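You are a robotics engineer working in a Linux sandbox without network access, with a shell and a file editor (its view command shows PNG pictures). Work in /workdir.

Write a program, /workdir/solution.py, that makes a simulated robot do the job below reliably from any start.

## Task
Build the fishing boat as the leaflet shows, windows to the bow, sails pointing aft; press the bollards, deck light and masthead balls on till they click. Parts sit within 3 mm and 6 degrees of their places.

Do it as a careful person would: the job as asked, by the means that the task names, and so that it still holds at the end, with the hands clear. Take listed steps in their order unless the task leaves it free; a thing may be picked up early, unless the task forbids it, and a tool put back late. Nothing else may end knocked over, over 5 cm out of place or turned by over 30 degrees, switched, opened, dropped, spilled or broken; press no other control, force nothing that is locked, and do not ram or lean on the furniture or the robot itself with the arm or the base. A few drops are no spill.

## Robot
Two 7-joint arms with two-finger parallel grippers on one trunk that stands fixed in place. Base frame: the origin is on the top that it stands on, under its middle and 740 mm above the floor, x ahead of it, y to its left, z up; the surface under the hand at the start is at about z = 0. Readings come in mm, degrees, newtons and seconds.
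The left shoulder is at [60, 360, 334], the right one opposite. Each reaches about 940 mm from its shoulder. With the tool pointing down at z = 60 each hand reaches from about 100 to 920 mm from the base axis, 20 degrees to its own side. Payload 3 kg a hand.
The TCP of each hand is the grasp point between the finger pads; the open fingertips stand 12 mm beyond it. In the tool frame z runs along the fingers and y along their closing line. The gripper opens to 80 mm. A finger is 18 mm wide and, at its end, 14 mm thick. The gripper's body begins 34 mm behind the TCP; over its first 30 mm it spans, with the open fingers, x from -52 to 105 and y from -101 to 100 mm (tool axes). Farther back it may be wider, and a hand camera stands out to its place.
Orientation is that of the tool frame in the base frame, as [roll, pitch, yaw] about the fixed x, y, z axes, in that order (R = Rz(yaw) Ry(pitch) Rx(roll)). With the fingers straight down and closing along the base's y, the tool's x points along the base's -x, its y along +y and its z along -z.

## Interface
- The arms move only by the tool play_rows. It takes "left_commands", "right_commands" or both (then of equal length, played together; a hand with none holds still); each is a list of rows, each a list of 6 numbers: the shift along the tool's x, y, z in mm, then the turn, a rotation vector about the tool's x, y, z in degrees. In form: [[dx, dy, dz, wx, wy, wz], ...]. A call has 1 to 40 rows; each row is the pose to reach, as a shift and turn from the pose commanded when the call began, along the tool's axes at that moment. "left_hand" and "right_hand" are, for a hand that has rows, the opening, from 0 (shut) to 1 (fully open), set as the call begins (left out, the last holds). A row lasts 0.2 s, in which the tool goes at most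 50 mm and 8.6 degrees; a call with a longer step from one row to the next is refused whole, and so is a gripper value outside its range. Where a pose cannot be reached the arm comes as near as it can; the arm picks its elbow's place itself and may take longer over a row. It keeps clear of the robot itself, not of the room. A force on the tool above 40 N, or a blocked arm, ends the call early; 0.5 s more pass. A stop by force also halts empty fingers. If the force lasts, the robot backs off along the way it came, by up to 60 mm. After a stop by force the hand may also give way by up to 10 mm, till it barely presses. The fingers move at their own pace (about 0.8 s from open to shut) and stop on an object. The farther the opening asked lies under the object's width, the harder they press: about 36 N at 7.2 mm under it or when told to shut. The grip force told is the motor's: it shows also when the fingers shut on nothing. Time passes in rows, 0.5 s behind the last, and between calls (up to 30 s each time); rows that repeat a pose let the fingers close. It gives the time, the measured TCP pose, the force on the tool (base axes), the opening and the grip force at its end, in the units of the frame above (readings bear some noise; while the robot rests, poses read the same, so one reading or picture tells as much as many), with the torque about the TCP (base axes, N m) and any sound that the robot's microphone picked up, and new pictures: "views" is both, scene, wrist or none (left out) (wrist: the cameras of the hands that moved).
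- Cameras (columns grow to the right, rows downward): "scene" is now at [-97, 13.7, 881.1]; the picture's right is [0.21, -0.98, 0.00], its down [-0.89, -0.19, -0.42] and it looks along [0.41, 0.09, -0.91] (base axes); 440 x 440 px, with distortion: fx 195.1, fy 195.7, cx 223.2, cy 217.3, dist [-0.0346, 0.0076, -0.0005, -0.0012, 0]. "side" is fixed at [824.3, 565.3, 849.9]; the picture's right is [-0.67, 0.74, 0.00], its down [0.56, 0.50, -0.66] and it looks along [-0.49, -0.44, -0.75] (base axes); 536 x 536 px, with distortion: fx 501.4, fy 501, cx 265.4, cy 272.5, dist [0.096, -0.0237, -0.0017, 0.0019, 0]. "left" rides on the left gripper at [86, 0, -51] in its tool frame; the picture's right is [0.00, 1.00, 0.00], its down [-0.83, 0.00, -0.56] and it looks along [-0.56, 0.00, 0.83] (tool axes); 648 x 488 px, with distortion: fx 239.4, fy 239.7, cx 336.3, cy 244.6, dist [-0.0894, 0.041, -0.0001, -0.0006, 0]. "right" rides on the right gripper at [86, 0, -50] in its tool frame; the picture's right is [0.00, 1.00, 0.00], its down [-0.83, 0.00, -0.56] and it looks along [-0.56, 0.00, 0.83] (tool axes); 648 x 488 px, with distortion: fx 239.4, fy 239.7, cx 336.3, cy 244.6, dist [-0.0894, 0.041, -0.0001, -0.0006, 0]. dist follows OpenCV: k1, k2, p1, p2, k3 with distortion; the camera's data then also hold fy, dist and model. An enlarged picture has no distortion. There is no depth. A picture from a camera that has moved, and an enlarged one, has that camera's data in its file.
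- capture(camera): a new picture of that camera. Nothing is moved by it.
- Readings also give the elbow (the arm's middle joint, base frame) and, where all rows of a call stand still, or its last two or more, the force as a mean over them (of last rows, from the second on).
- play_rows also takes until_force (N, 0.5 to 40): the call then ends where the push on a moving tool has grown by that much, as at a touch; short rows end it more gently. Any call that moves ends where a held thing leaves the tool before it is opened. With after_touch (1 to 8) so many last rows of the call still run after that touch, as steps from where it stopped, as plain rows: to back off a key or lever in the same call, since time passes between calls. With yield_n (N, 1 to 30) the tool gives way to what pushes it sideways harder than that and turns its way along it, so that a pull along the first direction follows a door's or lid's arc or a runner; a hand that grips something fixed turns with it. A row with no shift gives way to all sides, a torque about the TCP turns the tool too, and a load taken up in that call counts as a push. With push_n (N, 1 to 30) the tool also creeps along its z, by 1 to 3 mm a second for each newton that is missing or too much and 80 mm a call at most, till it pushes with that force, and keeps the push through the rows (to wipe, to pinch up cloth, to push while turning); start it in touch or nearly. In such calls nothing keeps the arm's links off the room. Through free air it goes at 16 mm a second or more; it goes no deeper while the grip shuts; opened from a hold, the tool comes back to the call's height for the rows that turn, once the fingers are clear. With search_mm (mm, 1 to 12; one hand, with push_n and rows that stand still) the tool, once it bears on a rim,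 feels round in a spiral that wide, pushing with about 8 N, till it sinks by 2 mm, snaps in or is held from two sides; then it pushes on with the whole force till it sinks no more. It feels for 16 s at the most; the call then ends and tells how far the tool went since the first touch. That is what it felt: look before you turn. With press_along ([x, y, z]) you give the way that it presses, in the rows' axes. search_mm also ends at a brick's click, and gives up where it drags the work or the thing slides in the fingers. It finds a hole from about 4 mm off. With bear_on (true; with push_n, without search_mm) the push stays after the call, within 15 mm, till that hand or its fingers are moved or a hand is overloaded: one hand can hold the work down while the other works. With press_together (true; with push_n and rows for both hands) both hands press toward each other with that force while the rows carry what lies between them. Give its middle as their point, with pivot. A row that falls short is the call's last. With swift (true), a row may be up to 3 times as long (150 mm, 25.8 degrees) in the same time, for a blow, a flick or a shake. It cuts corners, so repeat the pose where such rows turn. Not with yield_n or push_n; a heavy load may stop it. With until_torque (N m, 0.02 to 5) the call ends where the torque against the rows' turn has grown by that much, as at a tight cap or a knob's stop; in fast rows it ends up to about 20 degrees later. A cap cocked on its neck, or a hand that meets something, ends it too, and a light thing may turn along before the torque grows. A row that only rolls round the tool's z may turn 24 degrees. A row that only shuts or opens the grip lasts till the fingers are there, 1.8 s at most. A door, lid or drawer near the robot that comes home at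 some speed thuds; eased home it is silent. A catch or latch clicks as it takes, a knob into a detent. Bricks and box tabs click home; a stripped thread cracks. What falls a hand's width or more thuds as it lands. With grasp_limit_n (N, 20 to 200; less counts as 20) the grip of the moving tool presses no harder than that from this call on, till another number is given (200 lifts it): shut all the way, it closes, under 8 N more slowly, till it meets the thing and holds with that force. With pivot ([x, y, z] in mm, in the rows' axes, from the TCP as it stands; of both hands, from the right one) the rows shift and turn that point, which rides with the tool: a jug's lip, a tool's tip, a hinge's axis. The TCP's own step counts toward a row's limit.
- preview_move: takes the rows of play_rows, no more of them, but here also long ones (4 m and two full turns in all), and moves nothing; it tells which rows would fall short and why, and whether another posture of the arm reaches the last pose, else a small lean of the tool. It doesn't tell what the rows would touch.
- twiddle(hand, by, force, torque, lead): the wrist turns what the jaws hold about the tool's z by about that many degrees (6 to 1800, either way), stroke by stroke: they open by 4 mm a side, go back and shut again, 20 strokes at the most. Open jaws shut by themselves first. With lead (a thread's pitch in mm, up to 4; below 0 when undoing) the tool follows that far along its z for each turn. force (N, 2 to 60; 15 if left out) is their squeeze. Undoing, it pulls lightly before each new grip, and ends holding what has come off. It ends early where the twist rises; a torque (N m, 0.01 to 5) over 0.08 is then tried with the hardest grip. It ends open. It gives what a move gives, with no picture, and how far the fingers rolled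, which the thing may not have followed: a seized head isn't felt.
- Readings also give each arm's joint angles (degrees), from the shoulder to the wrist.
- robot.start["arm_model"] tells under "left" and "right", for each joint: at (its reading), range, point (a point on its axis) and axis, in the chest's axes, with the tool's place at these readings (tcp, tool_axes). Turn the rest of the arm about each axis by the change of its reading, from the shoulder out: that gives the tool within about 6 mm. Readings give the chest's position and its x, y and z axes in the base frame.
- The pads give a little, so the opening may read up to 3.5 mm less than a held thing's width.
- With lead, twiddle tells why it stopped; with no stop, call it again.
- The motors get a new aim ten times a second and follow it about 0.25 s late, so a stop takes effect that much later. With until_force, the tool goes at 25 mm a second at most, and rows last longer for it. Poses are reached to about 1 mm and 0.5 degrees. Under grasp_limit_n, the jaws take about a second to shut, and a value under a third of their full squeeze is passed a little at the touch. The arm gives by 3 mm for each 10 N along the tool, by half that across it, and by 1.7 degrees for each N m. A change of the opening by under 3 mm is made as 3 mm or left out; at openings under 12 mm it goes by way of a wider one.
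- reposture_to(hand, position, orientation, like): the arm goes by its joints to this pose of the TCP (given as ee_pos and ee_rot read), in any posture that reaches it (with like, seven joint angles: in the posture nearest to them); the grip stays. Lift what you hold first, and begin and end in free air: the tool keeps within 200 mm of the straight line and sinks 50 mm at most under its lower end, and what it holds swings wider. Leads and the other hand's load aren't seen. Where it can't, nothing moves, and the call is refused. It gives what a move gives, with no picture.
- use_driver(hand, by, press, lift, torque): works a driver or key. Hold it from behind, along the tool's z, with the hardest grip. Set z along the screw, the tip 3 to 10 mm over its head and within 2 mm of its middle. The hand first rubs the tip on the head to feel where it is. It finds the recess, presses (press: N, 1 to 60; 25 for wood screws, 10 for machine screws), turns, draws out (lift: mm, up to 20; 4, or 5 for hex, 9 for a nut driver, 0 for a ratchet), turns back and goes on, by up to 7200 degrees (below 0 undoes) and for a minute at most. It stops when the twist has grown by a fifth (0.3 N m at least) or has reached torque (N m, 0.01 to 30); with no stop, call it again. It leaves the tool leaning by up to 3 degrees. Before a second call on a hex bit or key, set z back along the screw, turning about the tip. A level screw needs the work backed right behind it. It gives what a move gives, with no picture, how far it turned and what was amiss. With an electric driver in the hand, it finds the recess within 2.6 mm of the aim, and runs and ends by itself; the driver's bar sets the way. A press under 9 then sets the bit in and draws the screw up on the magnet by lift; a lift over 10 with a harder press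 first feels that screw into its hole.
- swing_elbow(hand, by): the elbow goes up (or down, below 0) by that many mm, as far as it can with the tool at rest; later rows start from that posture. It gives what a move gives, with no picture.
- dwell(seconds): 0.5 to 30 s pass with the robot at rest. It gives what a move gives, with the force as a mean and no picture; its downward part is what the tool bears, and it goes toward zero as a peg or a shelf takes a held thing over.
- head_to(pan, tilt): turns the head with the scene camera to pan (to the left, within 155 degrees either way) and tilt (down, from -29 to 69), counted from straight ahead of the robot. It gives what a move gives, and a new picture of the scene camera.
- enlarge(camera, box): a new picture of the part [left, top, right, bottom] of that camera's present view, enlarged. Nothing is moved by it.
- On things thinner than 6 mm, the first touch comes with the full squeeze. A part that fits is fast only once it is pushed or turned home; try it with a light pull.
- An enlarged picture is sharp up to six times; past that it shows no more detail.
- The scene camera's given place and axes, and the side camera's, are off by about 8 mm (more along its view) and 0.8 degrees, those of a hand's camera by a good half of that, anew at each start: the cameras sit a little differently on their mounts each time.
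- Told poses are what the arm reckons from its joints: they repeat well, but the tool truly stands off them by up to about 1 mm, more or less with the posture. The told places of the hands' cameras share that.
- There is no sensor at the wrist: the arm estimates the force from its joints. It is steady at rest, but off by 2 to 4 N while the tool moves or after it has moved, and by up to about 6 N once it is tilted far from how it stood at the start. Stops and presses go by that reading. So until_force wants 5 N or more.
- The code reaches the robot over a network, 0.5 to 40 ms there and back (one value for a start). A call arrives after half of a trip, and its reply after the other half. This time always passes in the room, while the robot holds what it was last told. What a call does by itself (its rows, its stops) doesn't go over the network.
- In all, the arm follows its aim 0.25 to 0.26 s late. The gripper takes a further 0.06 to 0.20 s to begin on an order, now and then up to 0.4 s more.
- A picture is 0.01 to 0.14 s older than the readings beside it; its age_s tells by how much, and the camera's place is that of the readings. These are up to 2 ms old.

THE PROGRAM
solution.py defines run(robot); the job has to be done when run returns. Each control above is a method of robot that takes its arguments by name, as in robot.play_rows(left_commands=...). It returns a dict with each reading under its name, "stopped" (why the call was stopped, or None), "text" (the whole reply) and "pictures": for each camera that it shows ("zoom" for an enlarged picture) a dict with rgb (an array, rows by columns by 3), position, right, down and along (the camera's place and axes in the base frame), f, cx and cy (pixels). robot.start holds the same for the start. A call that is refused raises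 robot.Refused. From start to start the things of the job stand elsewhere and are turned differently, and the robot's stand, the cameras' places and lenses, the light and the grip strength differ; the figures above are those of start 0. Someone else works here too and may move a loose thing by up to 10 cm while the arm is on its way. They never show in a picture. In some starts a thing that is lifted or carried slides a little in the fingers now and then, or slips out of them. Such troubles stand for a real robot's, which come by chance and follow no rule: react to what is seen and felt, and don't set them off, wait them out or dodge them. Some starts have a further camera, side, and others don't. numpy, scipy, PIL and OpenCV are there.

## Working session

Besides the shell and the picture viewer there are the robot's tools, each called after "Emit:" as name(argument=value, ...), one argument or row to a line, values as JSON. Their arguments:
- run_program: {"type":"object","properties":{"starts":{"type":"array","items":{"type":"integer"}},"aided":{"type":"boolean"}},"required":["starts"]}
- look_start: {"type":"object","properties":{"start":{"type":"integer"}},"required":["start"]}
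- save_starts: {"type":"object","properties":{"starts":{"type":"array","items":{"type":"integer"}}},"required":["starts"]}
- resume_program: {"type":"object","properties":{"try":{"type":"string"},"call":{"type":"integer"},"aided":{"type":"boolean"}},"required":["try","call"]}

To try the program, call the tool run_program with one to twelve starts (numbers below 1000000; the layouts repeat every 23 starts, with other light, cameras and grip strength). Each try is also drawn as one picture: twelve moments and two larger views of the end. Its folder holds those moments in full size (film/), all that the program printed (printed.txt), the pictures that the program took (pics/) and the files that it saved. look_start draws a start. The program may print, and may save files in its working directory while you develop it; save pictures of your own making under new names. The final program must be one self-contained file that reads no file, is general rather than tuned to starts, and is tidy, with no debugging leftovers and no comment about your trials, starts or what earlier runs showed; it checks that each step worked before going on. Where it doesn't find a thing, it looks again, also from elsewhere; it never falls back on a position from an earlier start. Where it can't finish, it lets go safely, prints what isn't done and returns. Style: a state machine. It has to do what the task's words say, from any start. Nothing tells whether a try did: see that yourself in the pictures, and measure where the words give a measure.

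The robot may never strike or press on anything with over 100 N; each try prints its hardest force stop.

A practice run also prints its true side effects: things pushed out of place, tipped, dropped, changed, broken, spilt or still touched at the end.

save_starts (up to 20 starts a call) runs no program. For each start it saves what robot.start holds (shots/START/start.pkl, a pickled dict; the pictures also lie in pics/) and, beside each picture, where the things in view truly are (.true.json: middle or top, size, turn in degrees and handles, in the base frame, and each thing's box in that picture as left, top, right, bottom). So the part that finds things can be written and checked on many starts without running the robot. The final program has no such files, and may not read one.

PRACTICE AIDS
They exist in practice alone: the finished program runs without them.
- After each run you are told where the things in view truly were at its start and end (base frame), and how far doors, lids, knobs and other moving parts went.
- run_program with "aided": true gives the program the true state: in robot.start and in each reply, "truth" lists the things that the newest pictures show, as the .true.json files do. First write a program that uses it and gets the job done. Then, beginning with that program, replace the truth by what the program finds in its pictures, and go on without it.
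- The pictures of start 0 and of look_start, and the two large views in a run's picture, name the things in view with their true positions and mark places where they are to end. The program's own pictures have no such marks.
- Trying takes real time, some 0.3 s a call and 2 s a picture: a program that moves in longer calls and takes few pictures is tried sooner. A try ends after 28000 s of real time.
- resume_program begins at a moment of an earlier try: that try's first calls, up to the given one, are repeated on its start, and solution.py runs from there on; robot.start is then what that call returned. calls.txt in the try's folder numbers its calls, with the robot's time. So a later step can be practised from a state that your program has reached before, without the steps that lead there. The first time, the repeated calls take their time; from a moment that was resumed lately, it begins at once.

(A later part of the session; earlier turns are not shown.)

```bash
mkdir -p /workdir/bak && cd /workdir && cat >> dev/lib.py <<'E'
KINDS={}
for _s in STEPS:
    n=_s.name
    for w in ('port ','starboard ','fore ','aft '): n=n.replace(w,'')
    KINDS[n]=_s.kind
KINDS['boat hull']=HULL
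def true_pose(t):
    k=KINDS[t['name']]; c=np.array(t['centre'],float)
    R=frame(yaw=t['yaw'])
    if t['tilt']>45: R=R@frame(rotation=spin([0,90,0]))
    P=frame(c)@R@frame(-k.shape.middle)
    if t['name']=='boat hull': P=frame([c[0],c[1],0],t['yaw'])
    return P
E
cat > dev/c1.py <<'E'
from lib import *
D=[];crops={}
for s in list(range(25))+[46]:
    st=start_of(s); T=truth_of(s)
    for cam in ('left','right','side'):
        if cam not in st['pictures']: continue
        v=View(st['pictures'][cam])
        items=[(t['name'],KINDS[t['name']],true_pose(t)) for t in T]
        items=[i for i in items if v.within(v.project(i[2][:3,3]),10) and carry(inverse(v.pose),i[2][:3,3])[2]>50]
        if len(items)<2: continue
        told=v.pose.copy(); best=None
        S=[Sight(v,k.shape,inverse(told)@P,100) for n,k,P in items]
        px=np.concatenate([a.pixels for a in S]); nr=np.concatenate([a.normals for a in S])
        sh=grid(span(12,1),span(12,1)); c=v.contrast(px[:,None]+sh,nr,1.5); b=sh[(c/(c+.06)).sum(0).argmax()]
        x0=np.r_[0,0,0,np.degrees(b[1]/v.focal[0]),-np.degrees(b[0]/v.focal[0]),0]
        x,share=fit([(v,k.shape) for n,k,P in items],lambda y:[inverse(told@nudge(y))@P for n,k,P in items],[8,8,8,1,1,1],(4,3,2,2),x0)
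        v.pose=told@nudge(x)
        rgb=v.rgb.astype(float); g=(rgb[...,1]>rgb[...,0]*1.1)&(rgb[...,1]>rgb[...,2]*1.1)&(rgb[...,2]>rgb[...,0]*.8)
        tab=np.median(rgb[g],0)
        print(s,cam,len(items),np.round(x,1),round(share,2),tab)
        for n,k,P in items:
            if n=='boat hull': continue
            P2,sh=refine([v],k.shape,P,[1,1,0,0,0,0],(2,2))
            c=v.project(carry(P2,k.shape.middle)).round().astype(int)
            m=np.zeros(v.rgb.shape[:2],np.uint8)
            for r in k.shape.solids: cv2.fillConvexPoly(m,cv2.convexHull((v.project(carry(P2,r.reshape(-1,3)))*8).astype(np.int32)),1,8,3)
            m=cv2.erode(m,np.ones((3,3),np.uint8))
            if sh>.25 and m.sum()>10:
                D.append((s,cam,n,tab,v.rgb[m>0]))
                if cam!='side':
                    r=int(max(12,np.sqrt(m.sum())*1.1)); cr=cv2.getRectSubPix(v.rgb[:,:,::-1].copy(),(2*r,2*r),tuple(map(float,c))); crops.setdefault(n,[]).append(cv2.resize(cr,(80,80),interpolation=cv2.INTER_CUBIC))
pickle.dump(D,open('/workdir/dev/col.pkl','wb'))
ims=[]
for n,c in crops.items(): ims+=(c+[np.zeros((80,80,3),np.uint8)]*22)[:22]
mont(ims,'/workdir/v/a.png',22)
E
cd dev && python3 c1.py
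```

```text
0 left 8 [-3.5  0.7 -0.3 -0.5 -0.1  0.2] 0.73 [112. 129. 101.]
0 right 10 [ 3.3 -0.8 -1.8  0.3 -0.5  0.4] 0.74 [117. 132. 103.]
0 side 16 [-0.2 -0.6  4.3  0.2 -0.4 -0.2] 0.75 [100. 117.  94.]
1 left 9 [-0.3  5.5  7.4 -0.8  1.4 -0.1] 0.56 [106. 122.  93.]
1 right 6 [-3.7  1.8  1.8 -0.2 -0.2 -0.1] 0.7 [109. 125.  97.]
1 side 16 [  0.5  -2.4 -11.3   0.2   0.   -0.3] 0.75 [123. 138. 106.]
2 left 6 [ 3.5 -2.3  3.  -0.3  0.4 -0.5] 0.72 [104. 122.  95.]
2 right 5 [-2.  -4.3 -1.5  0.1 -0.4 -0.2] 0.62 [116. 130. 100.]
2 side 16 [-2.   2.9 -8.  -0.1  0.2  0.1] 0.69 [113. 132. 104.]
3 left 6 [ 5.6 -1.   6.5 -0.6 -0.9 -0.6] 0.63 [112. 127.  93.]
3 right 6 [-2.5  2.1  1.4 -0.1 -0.1 -0.1] 0.74 [107. 126.  99.]
3 side 16 [ 1.8  2.2 -0.2  0.3 -0.  -0.2] 0.79 [106. 127. 100.]
4 left 8 [ 5.5 -1.8  5.2 -0.2  0.2  0.6] 0.54 [114. 129.  98.]
4 right 3 [ 3.3  5.8  4.3 -0.7  0.3  0. ] 0.39 [134. 151. 120.]
4 side 16 [-1.7 -2.5 -3.  -0.5 -0.5 -0.3] 0.74 [120. 139. 110.]
5 left 8 [-2.7  1.  -4.1 -0.2  0.5 -0.5] 0.75 [108. 122.  93.]
5 right 3 [ 2.4 -1.2 -0.1  0.1  0.4 -0.1] 0.49 [114. 129. 101.]
5 side 16 [-1.9 -1.5 -1.7  0.5 -0.2  0.3] 0.76 [139. 162. 132.]
6 left 7 [ 1.6  7.6  6.3 -0.2  0.7 -0.4] 0.65 [ 95. 112.  89.]
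6 right 4 [ 3.7 -1.6  1.4 -0.2  0.4 -0. ] 0.82 [120. 137. 106.]
6 side 16 [0.4 0.6 3.5 0.1 0.1 0.6] 0.63 [116. 134. 105.]
7 left 4 [ 2.   2.5  1.4 -0.2  0.9  0.2] 0.64 [112. 126.  95.]
7 side 16 [-6.4 -0.8 -2.4 -0.1 -0.5  0.3] 0.77 [116. 137. 110.]
8 left 9 [ 3.1  2.3 -3.4 -0.1 -0.1  0.1] 0.79 [ 90. 111.  90.]
8 right 7 [ 3.5 -0.3  5.3 -0.2  0.  -0. ] 0.82 [ 99. 114.  90.]
8 side 16 [-1.  -3.3 -1.   0.1 -0.  -0.5] 0.75 [113. 136. 112.]
9 left 9 [-0.7  2.4 -4.7 -0.9  0.1 -0.1] 0.69 [106. 124.  97.]
9 right 2 [ 1.1  0.8 -1.1 -0.   0.3 -0.1] 0.6 [120. 139. 111.]
9 side 16 [-1.7 -0.4 -6.7  0.  -0.4  0. ] 0.74 [130. 147. 118.]
10 right 5 [ 1.  -0.3  1.7 -0.2  1.1  0.4] 0.52 [ 98. 114.  88.]
10 side 16 [-1.6 -1.5  3.9 -0.2  0.1  0.1] 0.74 [122. 144. 117.]
11 left 6 [ 4.8  1.6 -2.3 -0.   0.1 -0.5] 0.77 [ 98. 114.  90.]
11 right 8 [-0.1 -7.1  3.4  0.  -0.6  0.1] 0.76 [125. 143. 111.]
11 side 16 [ 2.3 -2.   3.8  0.3  0.4 -0.1] 0.74 [128. 144. 115.]
12 left 3 [ 2.   2.5  1.  -0.1  0.3 -0.1] 0.71 [110. 126.  98.]
12 side 16 [ 1.3 -1.9 -9.1  0.2 -0.1  0.1] 0.69 [105. 120.  93.]
13 left 6 [ 1.4  2.5  2.9  0.5 -0.2 -0.2] 0.78 [108. 126. 100.]
13 side 16 [ -4.5  -0.8 -11.7  -0.2  -0.2   0.2] 0.72 [123. 147. 119.]
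14 side 16 [ 4.4 -1.   0.6 -0.2 -0.2  0.2] 0.76 [118. 139. 113.]
15 left 7 [-4.4 -1.6 -5.5 -0.7  0.8  0.2] 0.65 [102. 122.  97.]
15 right 3 [ 1.2  2.7 -0.1 -0.3  0.5  0.4] 0.68 [137. 154. 122.]
15 side 16 [-1.4 -2.1  4.8 -0.1 -0.4 -0. ] 0.76 [135. 153. 121.]
16 left 8 [ 1.2  5.   3.1 -0.1  0.4  0.3] 0.64 [101. 117.  90.]
16 side 16 [-1.  -3.5  6.3 -0.5 -0.3 -0.4] 0.76 [130. 150. 120.]
17 left 3 [-0.1  2.5  3.8 -0.2 -0.2 -0. ] 0.85 [111. 128.  96.]
17 right 2 [ 0.8  1.8 -3.8  0.1  0.  -0.2] 0.73 [137. 153. 119.]
17 side 16 [-0.6 -3.7 -9.1 -0.   0.1  0.3] 0.76 [118. 140. 113.]
18 left 7 [ 3.7 -2.2  6.8 -0.5  0.2 -0.1] 0.72 [105. 118.  91.]
18 right 4 [ 7.2 -2.2 -2.6  0.4 -0.8 -0.9] 0.6 [120. 139. 110.]
18 side 16 [-1.7 -3.4  0.1  0.2  0.   0.5] 0.78 [121. 146. 118.]
19 left 3 [6.3 3.1 1.7 0.2 0.5 0.4] 0.53 [ 94. 111.  86.]
19 right 4 [ 1.3 -0.4  1.2  0.1  0.4 -0.2] 0.5 [134. 151. 118.]
19 side 16 [ 4.3  0.8 -2.4 -0.2 -0.1  0.1] 0.76 [149. 172. 136.]
20 left 2 [ 0.7  1.5  0.6 -0.1  0.1 -0. ] 0.97 [ 95. 109.  85.]
20 right 3 [ 3.3  5.  -0.1 -0.5 -0.   0.2] 0.77 [104. 124. 102.]
20 side 16 [-0.7 -3.4 -4.  -0.6  0.3 -0.3] 0.75 [117. 139. 112.]
21 left 5 [ 1.2 -0.6  0.4 -0.5  1.1 -0. ] 0.5 [ 92. 108.  81.]
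21 right 2 [-0.2  5.7 -4.2 -0.4 -0.  -0.3] 0.74 [119. 139. 110.]
21 side 16 [ 2.6  1.5  0.5  0.   0.1 -0.1] 0.78 [111. 139. 115.]
22 right 4 [-0.5  3.2  3.7 -0.2  0.3  0. ] 0.82 [115. 132. 105.]
22 side 16 [-5.5  2.  -5.5 -0.1  0.3  0.4] 0.74 [74. 86. 67.]
23 left 8 [ 1.8  3.7 -5.7 -0.   0.3 -0.2] 0.69 [102. 116.  88.]
23 right 9 [-1.4  1.1  8.5  0.1  0.1 -0.1] 0.74 [120. 137. 106.]
23 side 16 [ 4.7 -1.7  9.4 -0.2 -0.1  0.3] 0.73 [ 97. 139. 121.]
24 left 8 [ 2.1  8.   4.4 -0.1 -0.  -0.1] 0.52 [106. 124.  93.]
24 right 8 [ 0.6 -2.9 -4.5  0.5  0.6 -0.3] 0.43 [112. 130.  99.]
24 side 16 [-1.3  2.4 -3.7 -0.3 -0.1 -0.1] 0.77 [110. 133. 106.]
46 left 8 [ 1.   0.8  3.5 -0.2 -0.2 -0.2] 0.72 [84. 98. 77.]
46 right 5 [ 1.3  0.5  0.9 -0.  -0.2 -0. ] 0.78 [102. 122.  98.]
46 side 16 [-0.2  2.5  4.  -0.1 -0.1  0.1] 0.77 [120. 145. 119.]
```

View /workdir/v/a.png

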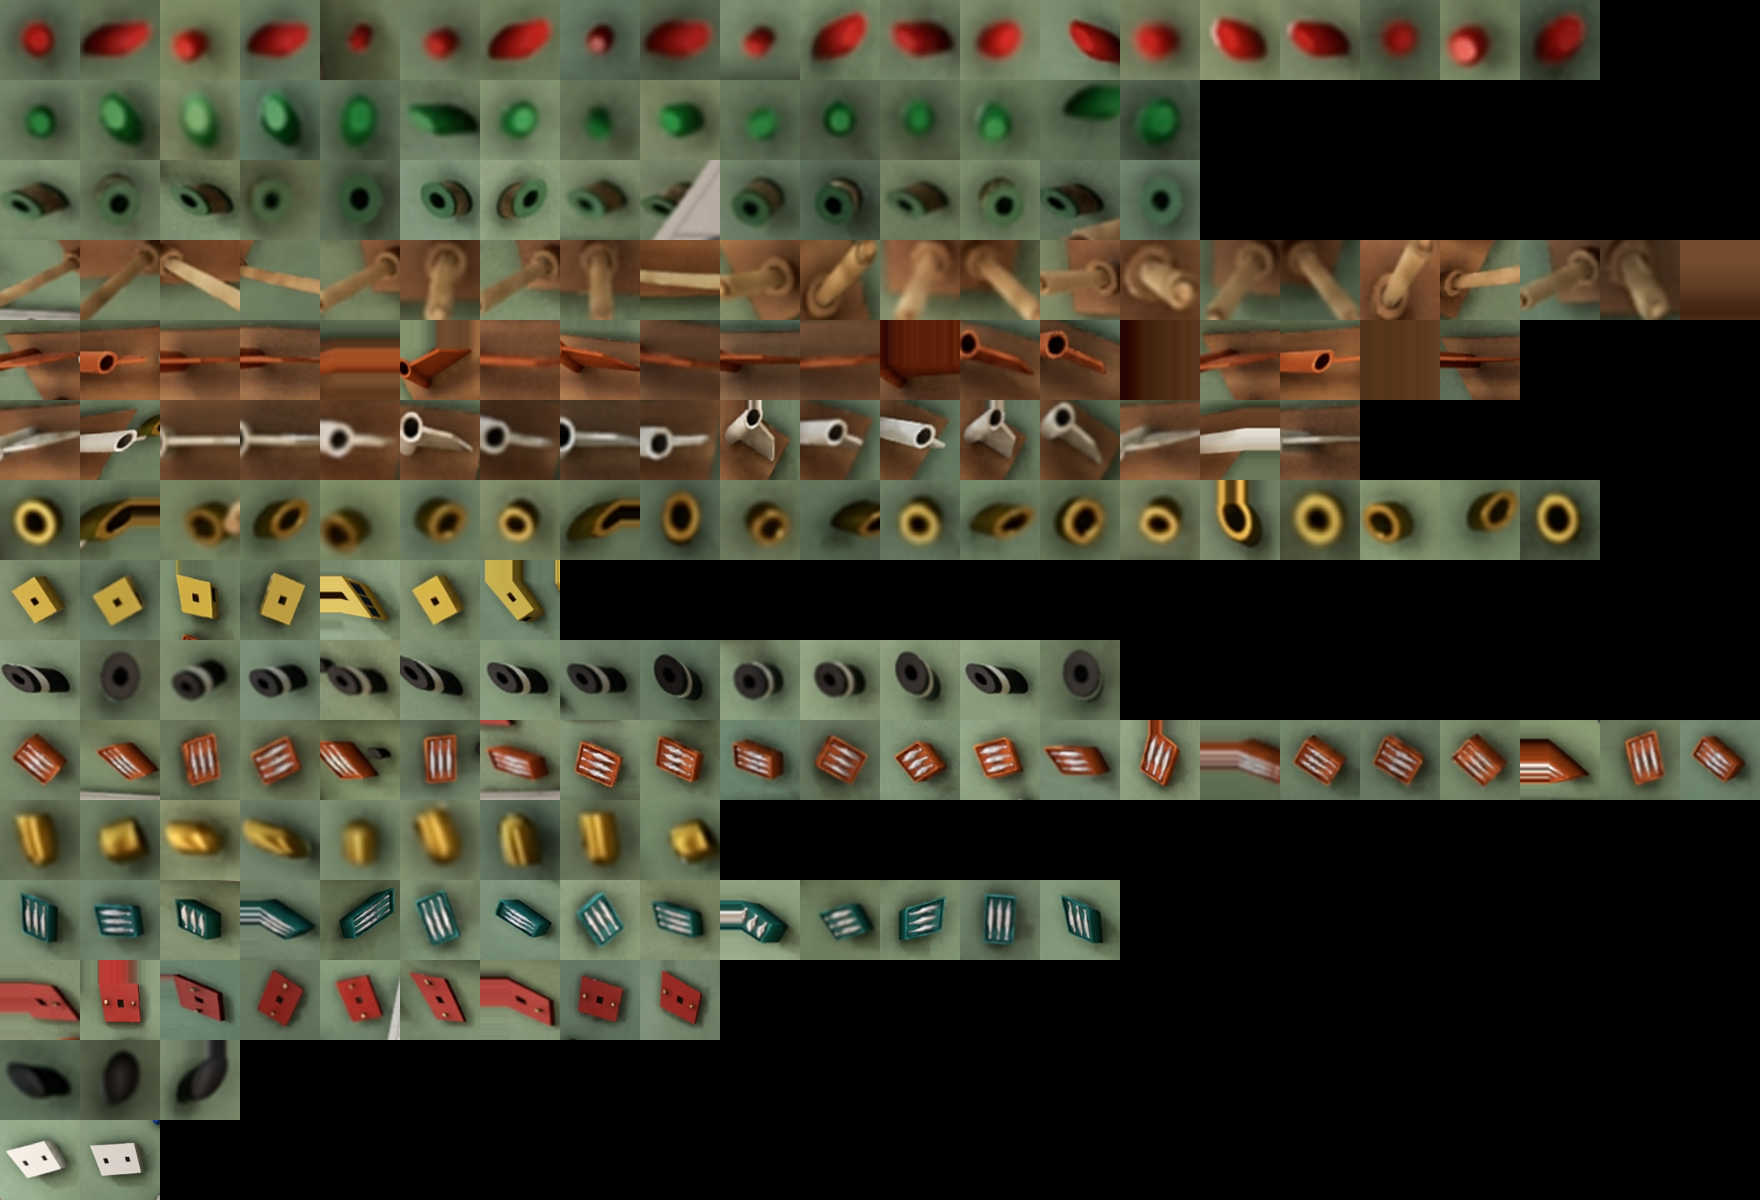

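```bash
cd /workdir/dev && cat > c2.py <<'E'
from lib import *
D=pickle.load(open('col.pkl','rb'))
ims=[]
def norm(rgb,tab): return np.clip(rgb/tab*[108,126,100],0,255)
by={}
for s,cam,n,tab,px in D: by.setdefault(n,[]).append(norm(px[np.random.randint(len(px),size=150)],tab))
tabs=[]
for s in list(range(25))+[46]:
    st=start_of(s)
    for cam in ('left','right','side','scene'):
        if cam not in st['pictures']: continue
        v=View(st['pictures'][cam]); P=np.c_[grid(np.arange(120,480,6.),np.arange(-450,450,6.)),]; P=np.c_[P,0*P[:,0]]
        P=P[carry(inverse(v.pose),P)[:,2]>50]
        c=v.colours(P); 
        if len(c)<100: continue
        g=(c[:,1]>c[:,0]*1.06)&(c[:,1]>c[:,2]*1.06); tab=np.median(c[g],0); tabs.append(norm(c[g][np.random.randint(g.sum(),size=150)],tab))
by['table']=tabs
for n,l in by.items():
    p=np.concatenate(l); hsv=cv2.cvtColor((p[None]/255).astype(np.float32),cv2.COLOR_RGB2HSV)[0]
    im=np.full((210,480,3),200,np.uint8)
    for (h,s_,v_),c in zip(hsv,p):
        h=(h+40)%360
        cv2.circle(im,(int(h*.75),int(205-200*s_)),1,tuple(map(int,c[::-1])),-1)
        cv2.circle(im,(int(275+200*v_),int(205-200*s_)),1,tuple(map(int,c[::-1])),-1)
    for h in range(0,300,40): cv2.line(im,(int((h+40)*.75),200),(int((h+40)*.75),210),0); cv2.putText(im,str(h),(int((h+40)*.75),198),0,.3,0)
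    cv2.line(im,(275,0),(275,210),0); cv2.line(im,(479,0),(479,210),0,2); cv2.line(im,(0,209),(479,209),0,2)
    cv2.putText(im,n,(130,15),0,.5,0); ims.append(im)
mont(ims,'/workdir/v/a.png',4)
E
python3 c2.py; cd ..; python3 mont.py v/b.png 4 0.8 shots/23/pics/000_side.png shots/22/pics/000_side.png shots/19/pics/000_side.png shots/46/pics/000_left.png
```

```text
(no output)
```

View /workdir/v/a.png

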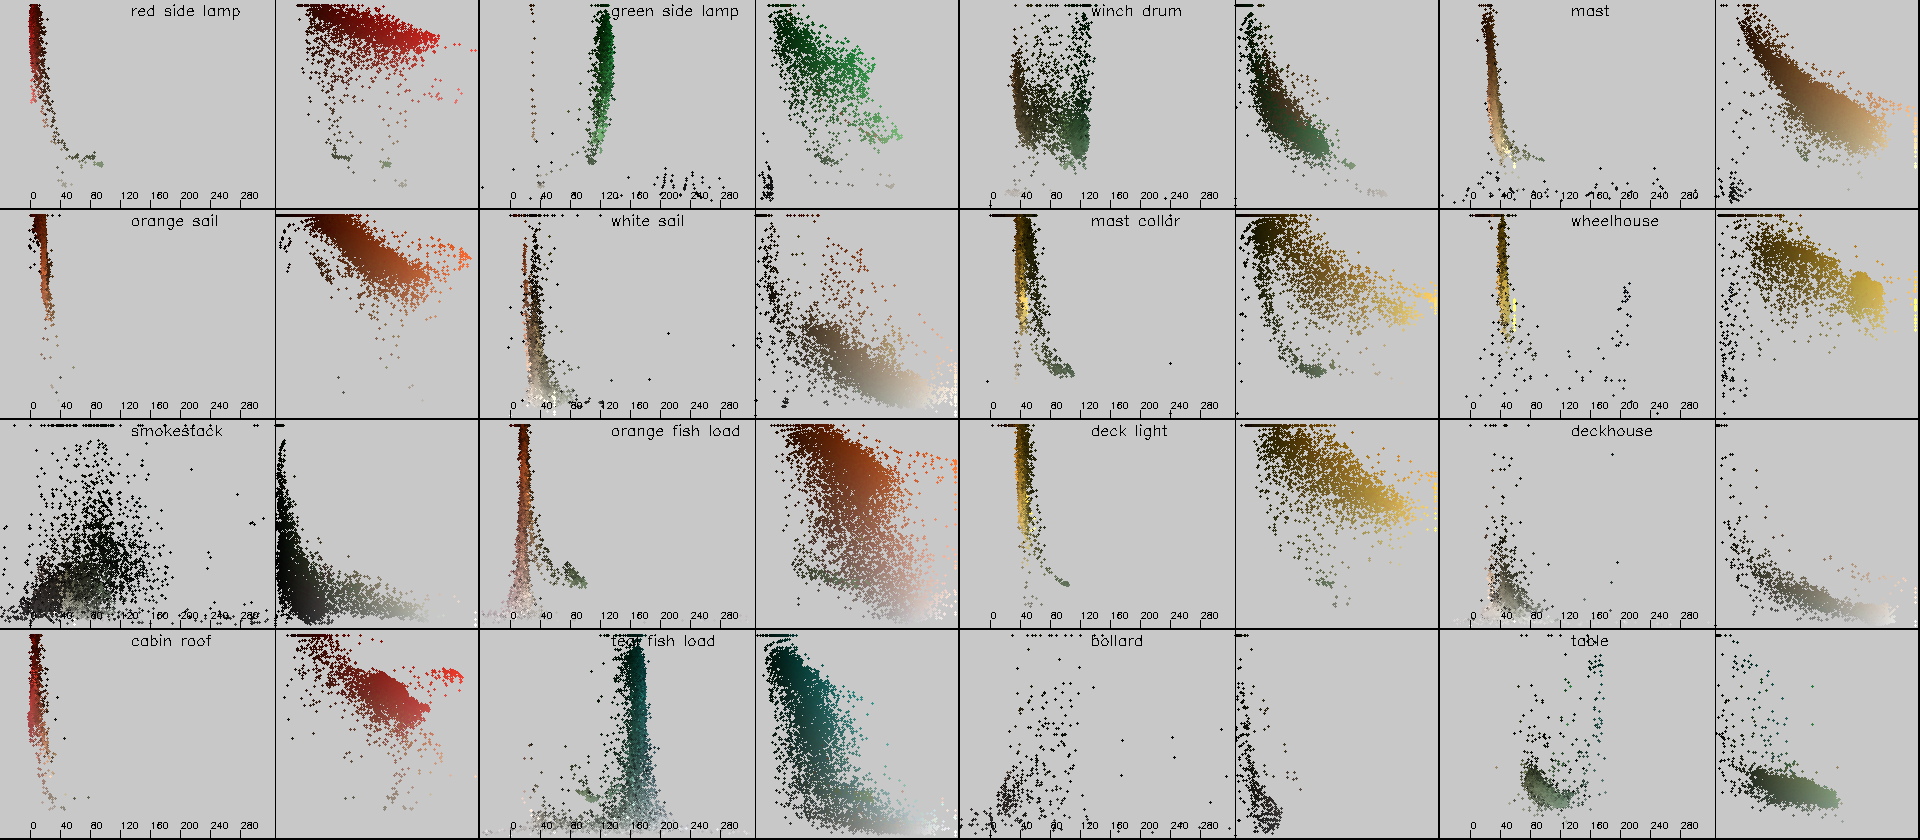

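View /workdir/v/b.png

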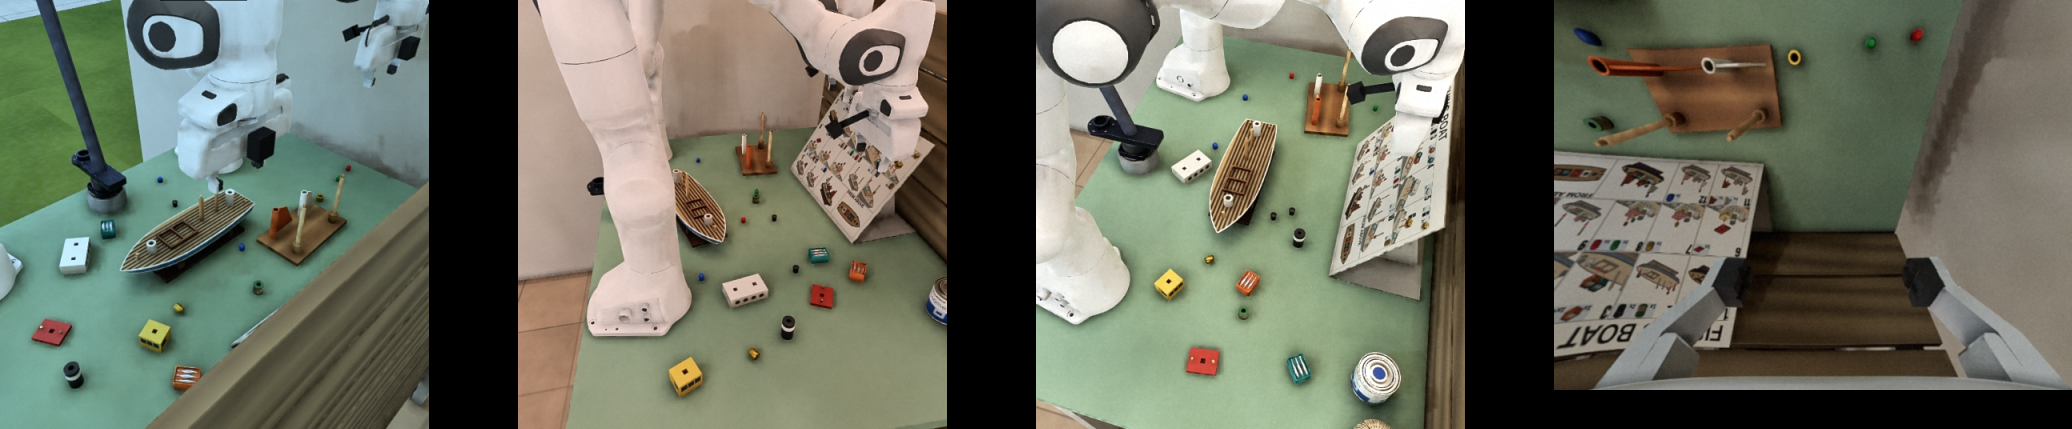

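```bash
cd /workdir/dev && cat > c3.py <<'E'
from lib import *
def pic(p):
    d=json.load(open(p+'.json')); d['rgb']=cv2.imread(p+'.png')[:,:,::-1]; return d
R='/workdir/runs/004_start0/pics/'
print({k:v for k,v in pic(R+'004_zoom').items() if k!='rgb'})
for w,zs in (('003_right',(4,5,6,7)),('011_right',(12,13,14)),('054_right',(55,56,57))):
    W=View(pic(R+w))
    for z in zs:
        Z=View(pic(R+f'{z:03d}_zoom')); px=grid(np.arange(10,Z.size[0]-10,3),np.arange(10,Z.size[1]-10,3))
        P=Z.pose[:3,3]+100*Z.rays(px)
        print(w,z,Z.colours(P).mean(0),W.colours(P).mean(0))
E
python3 c3.py; cd ..; ls runs/006_start0/*.png | head -80 | tr '\n' ' '; python3 mont.py v/a.png 8 0.36 $(ls runs/006_start0/pics/*zoom.png | head -64)
```

```text
{'position': [139.0, 39.3, 285.0], 'right': [-0.0, 1.0, -0.0002], 'down': [0.8262, 0.0002, 0.5634], 'along': [0.5634, -0.0002, -0.8262], 'f': 907.0, 'cx': 774.2, 'cy': 218.0, 'age_s': 0.037}
003_right 4 [118.5 116.5  89.7] [122.6 120.6  93.2]
003_right 5 [110.5  97.1  73.1] [112.   98.5  74.3]
003_right 6 [118.7  98.   71.6] [118.2  97.7  71.5]
003_right 7 [118.7  99.3  73.9] [120.9 101.3  75.6]
011_right 12 [99.7 97.8 77.2] [104.2 102.5  81.1]
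011_right 13 [108.5 100.6  77.5] [102.2  94.8  72.9]
011_right 14 [108.3  92.2  68.5] [96.3 81.5 60. ]
054_right 55 [133.4 127.7 114.6] [128.7 123.1 110.2]
054_right 56 [111.  106.8  95.5] [114.3 109.8  97.8]
054_right 57 [112.3 109.2  93.8] [116.2 112.5  96.6]
runs/006_start0/ball_0.png runs/006_start0/ball_1.png runs/006_start0/ball_2.png runs/006_start0/bollard_0.png runs/006_start0/bollard_1.png runs/006_start0/cabin_roof_0.png runs/006_start0/cabin_roof_1.png runs/006_start0/cabin_roof_2.png runs/006_start0/collar_0.png runs/006_start0/collar_1.png runs/006_start0/deck_light_0.png runs/006_start0/deck_light_1.png runs/006_start0/deck_light_2.png runs/006_start0/deckhouse_0.png runs/006_start0/deckhouse_1.png runs/006_start0/deckhouse_2.png runs/006_start0/film.png runs/006_start0/mast_0.png runs/006_start0/mast_1.png runs/006_start0/mast_2.png runs/006_start0/mastfoot_0.png runs/006_start0/mastfoot_1.png runs/006_start0/orange_fish_load_0.png runs/006_start0/orange_fish_load_1.png runs/006_start0/orange_fish_load_2.png runs/006_start0/osail_0.png runs/006_start0/osail_1.png runs/006_start0/osail_2.png runs/006_start0/smokestack_0.png runs/006_start0/smokestack_1.png runs/006_start0/smokestack_2.png runs/006_start0/teal_fish_load_0.png runs/006_start0/teal_fish_load_1.png runs/006_start0/wheelhouse_0.png runs/006_start0/wheelhouse_1.png runs/006_start0/wheelhouse_2.png runs/006_start0/winch_drum_0.png runs/006_start0/winch_drum_1.png runs/006_start0/winch_drum_2.png runs/006_start0/wsail_0.png runs/006_start0/wsail_1.png 
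```

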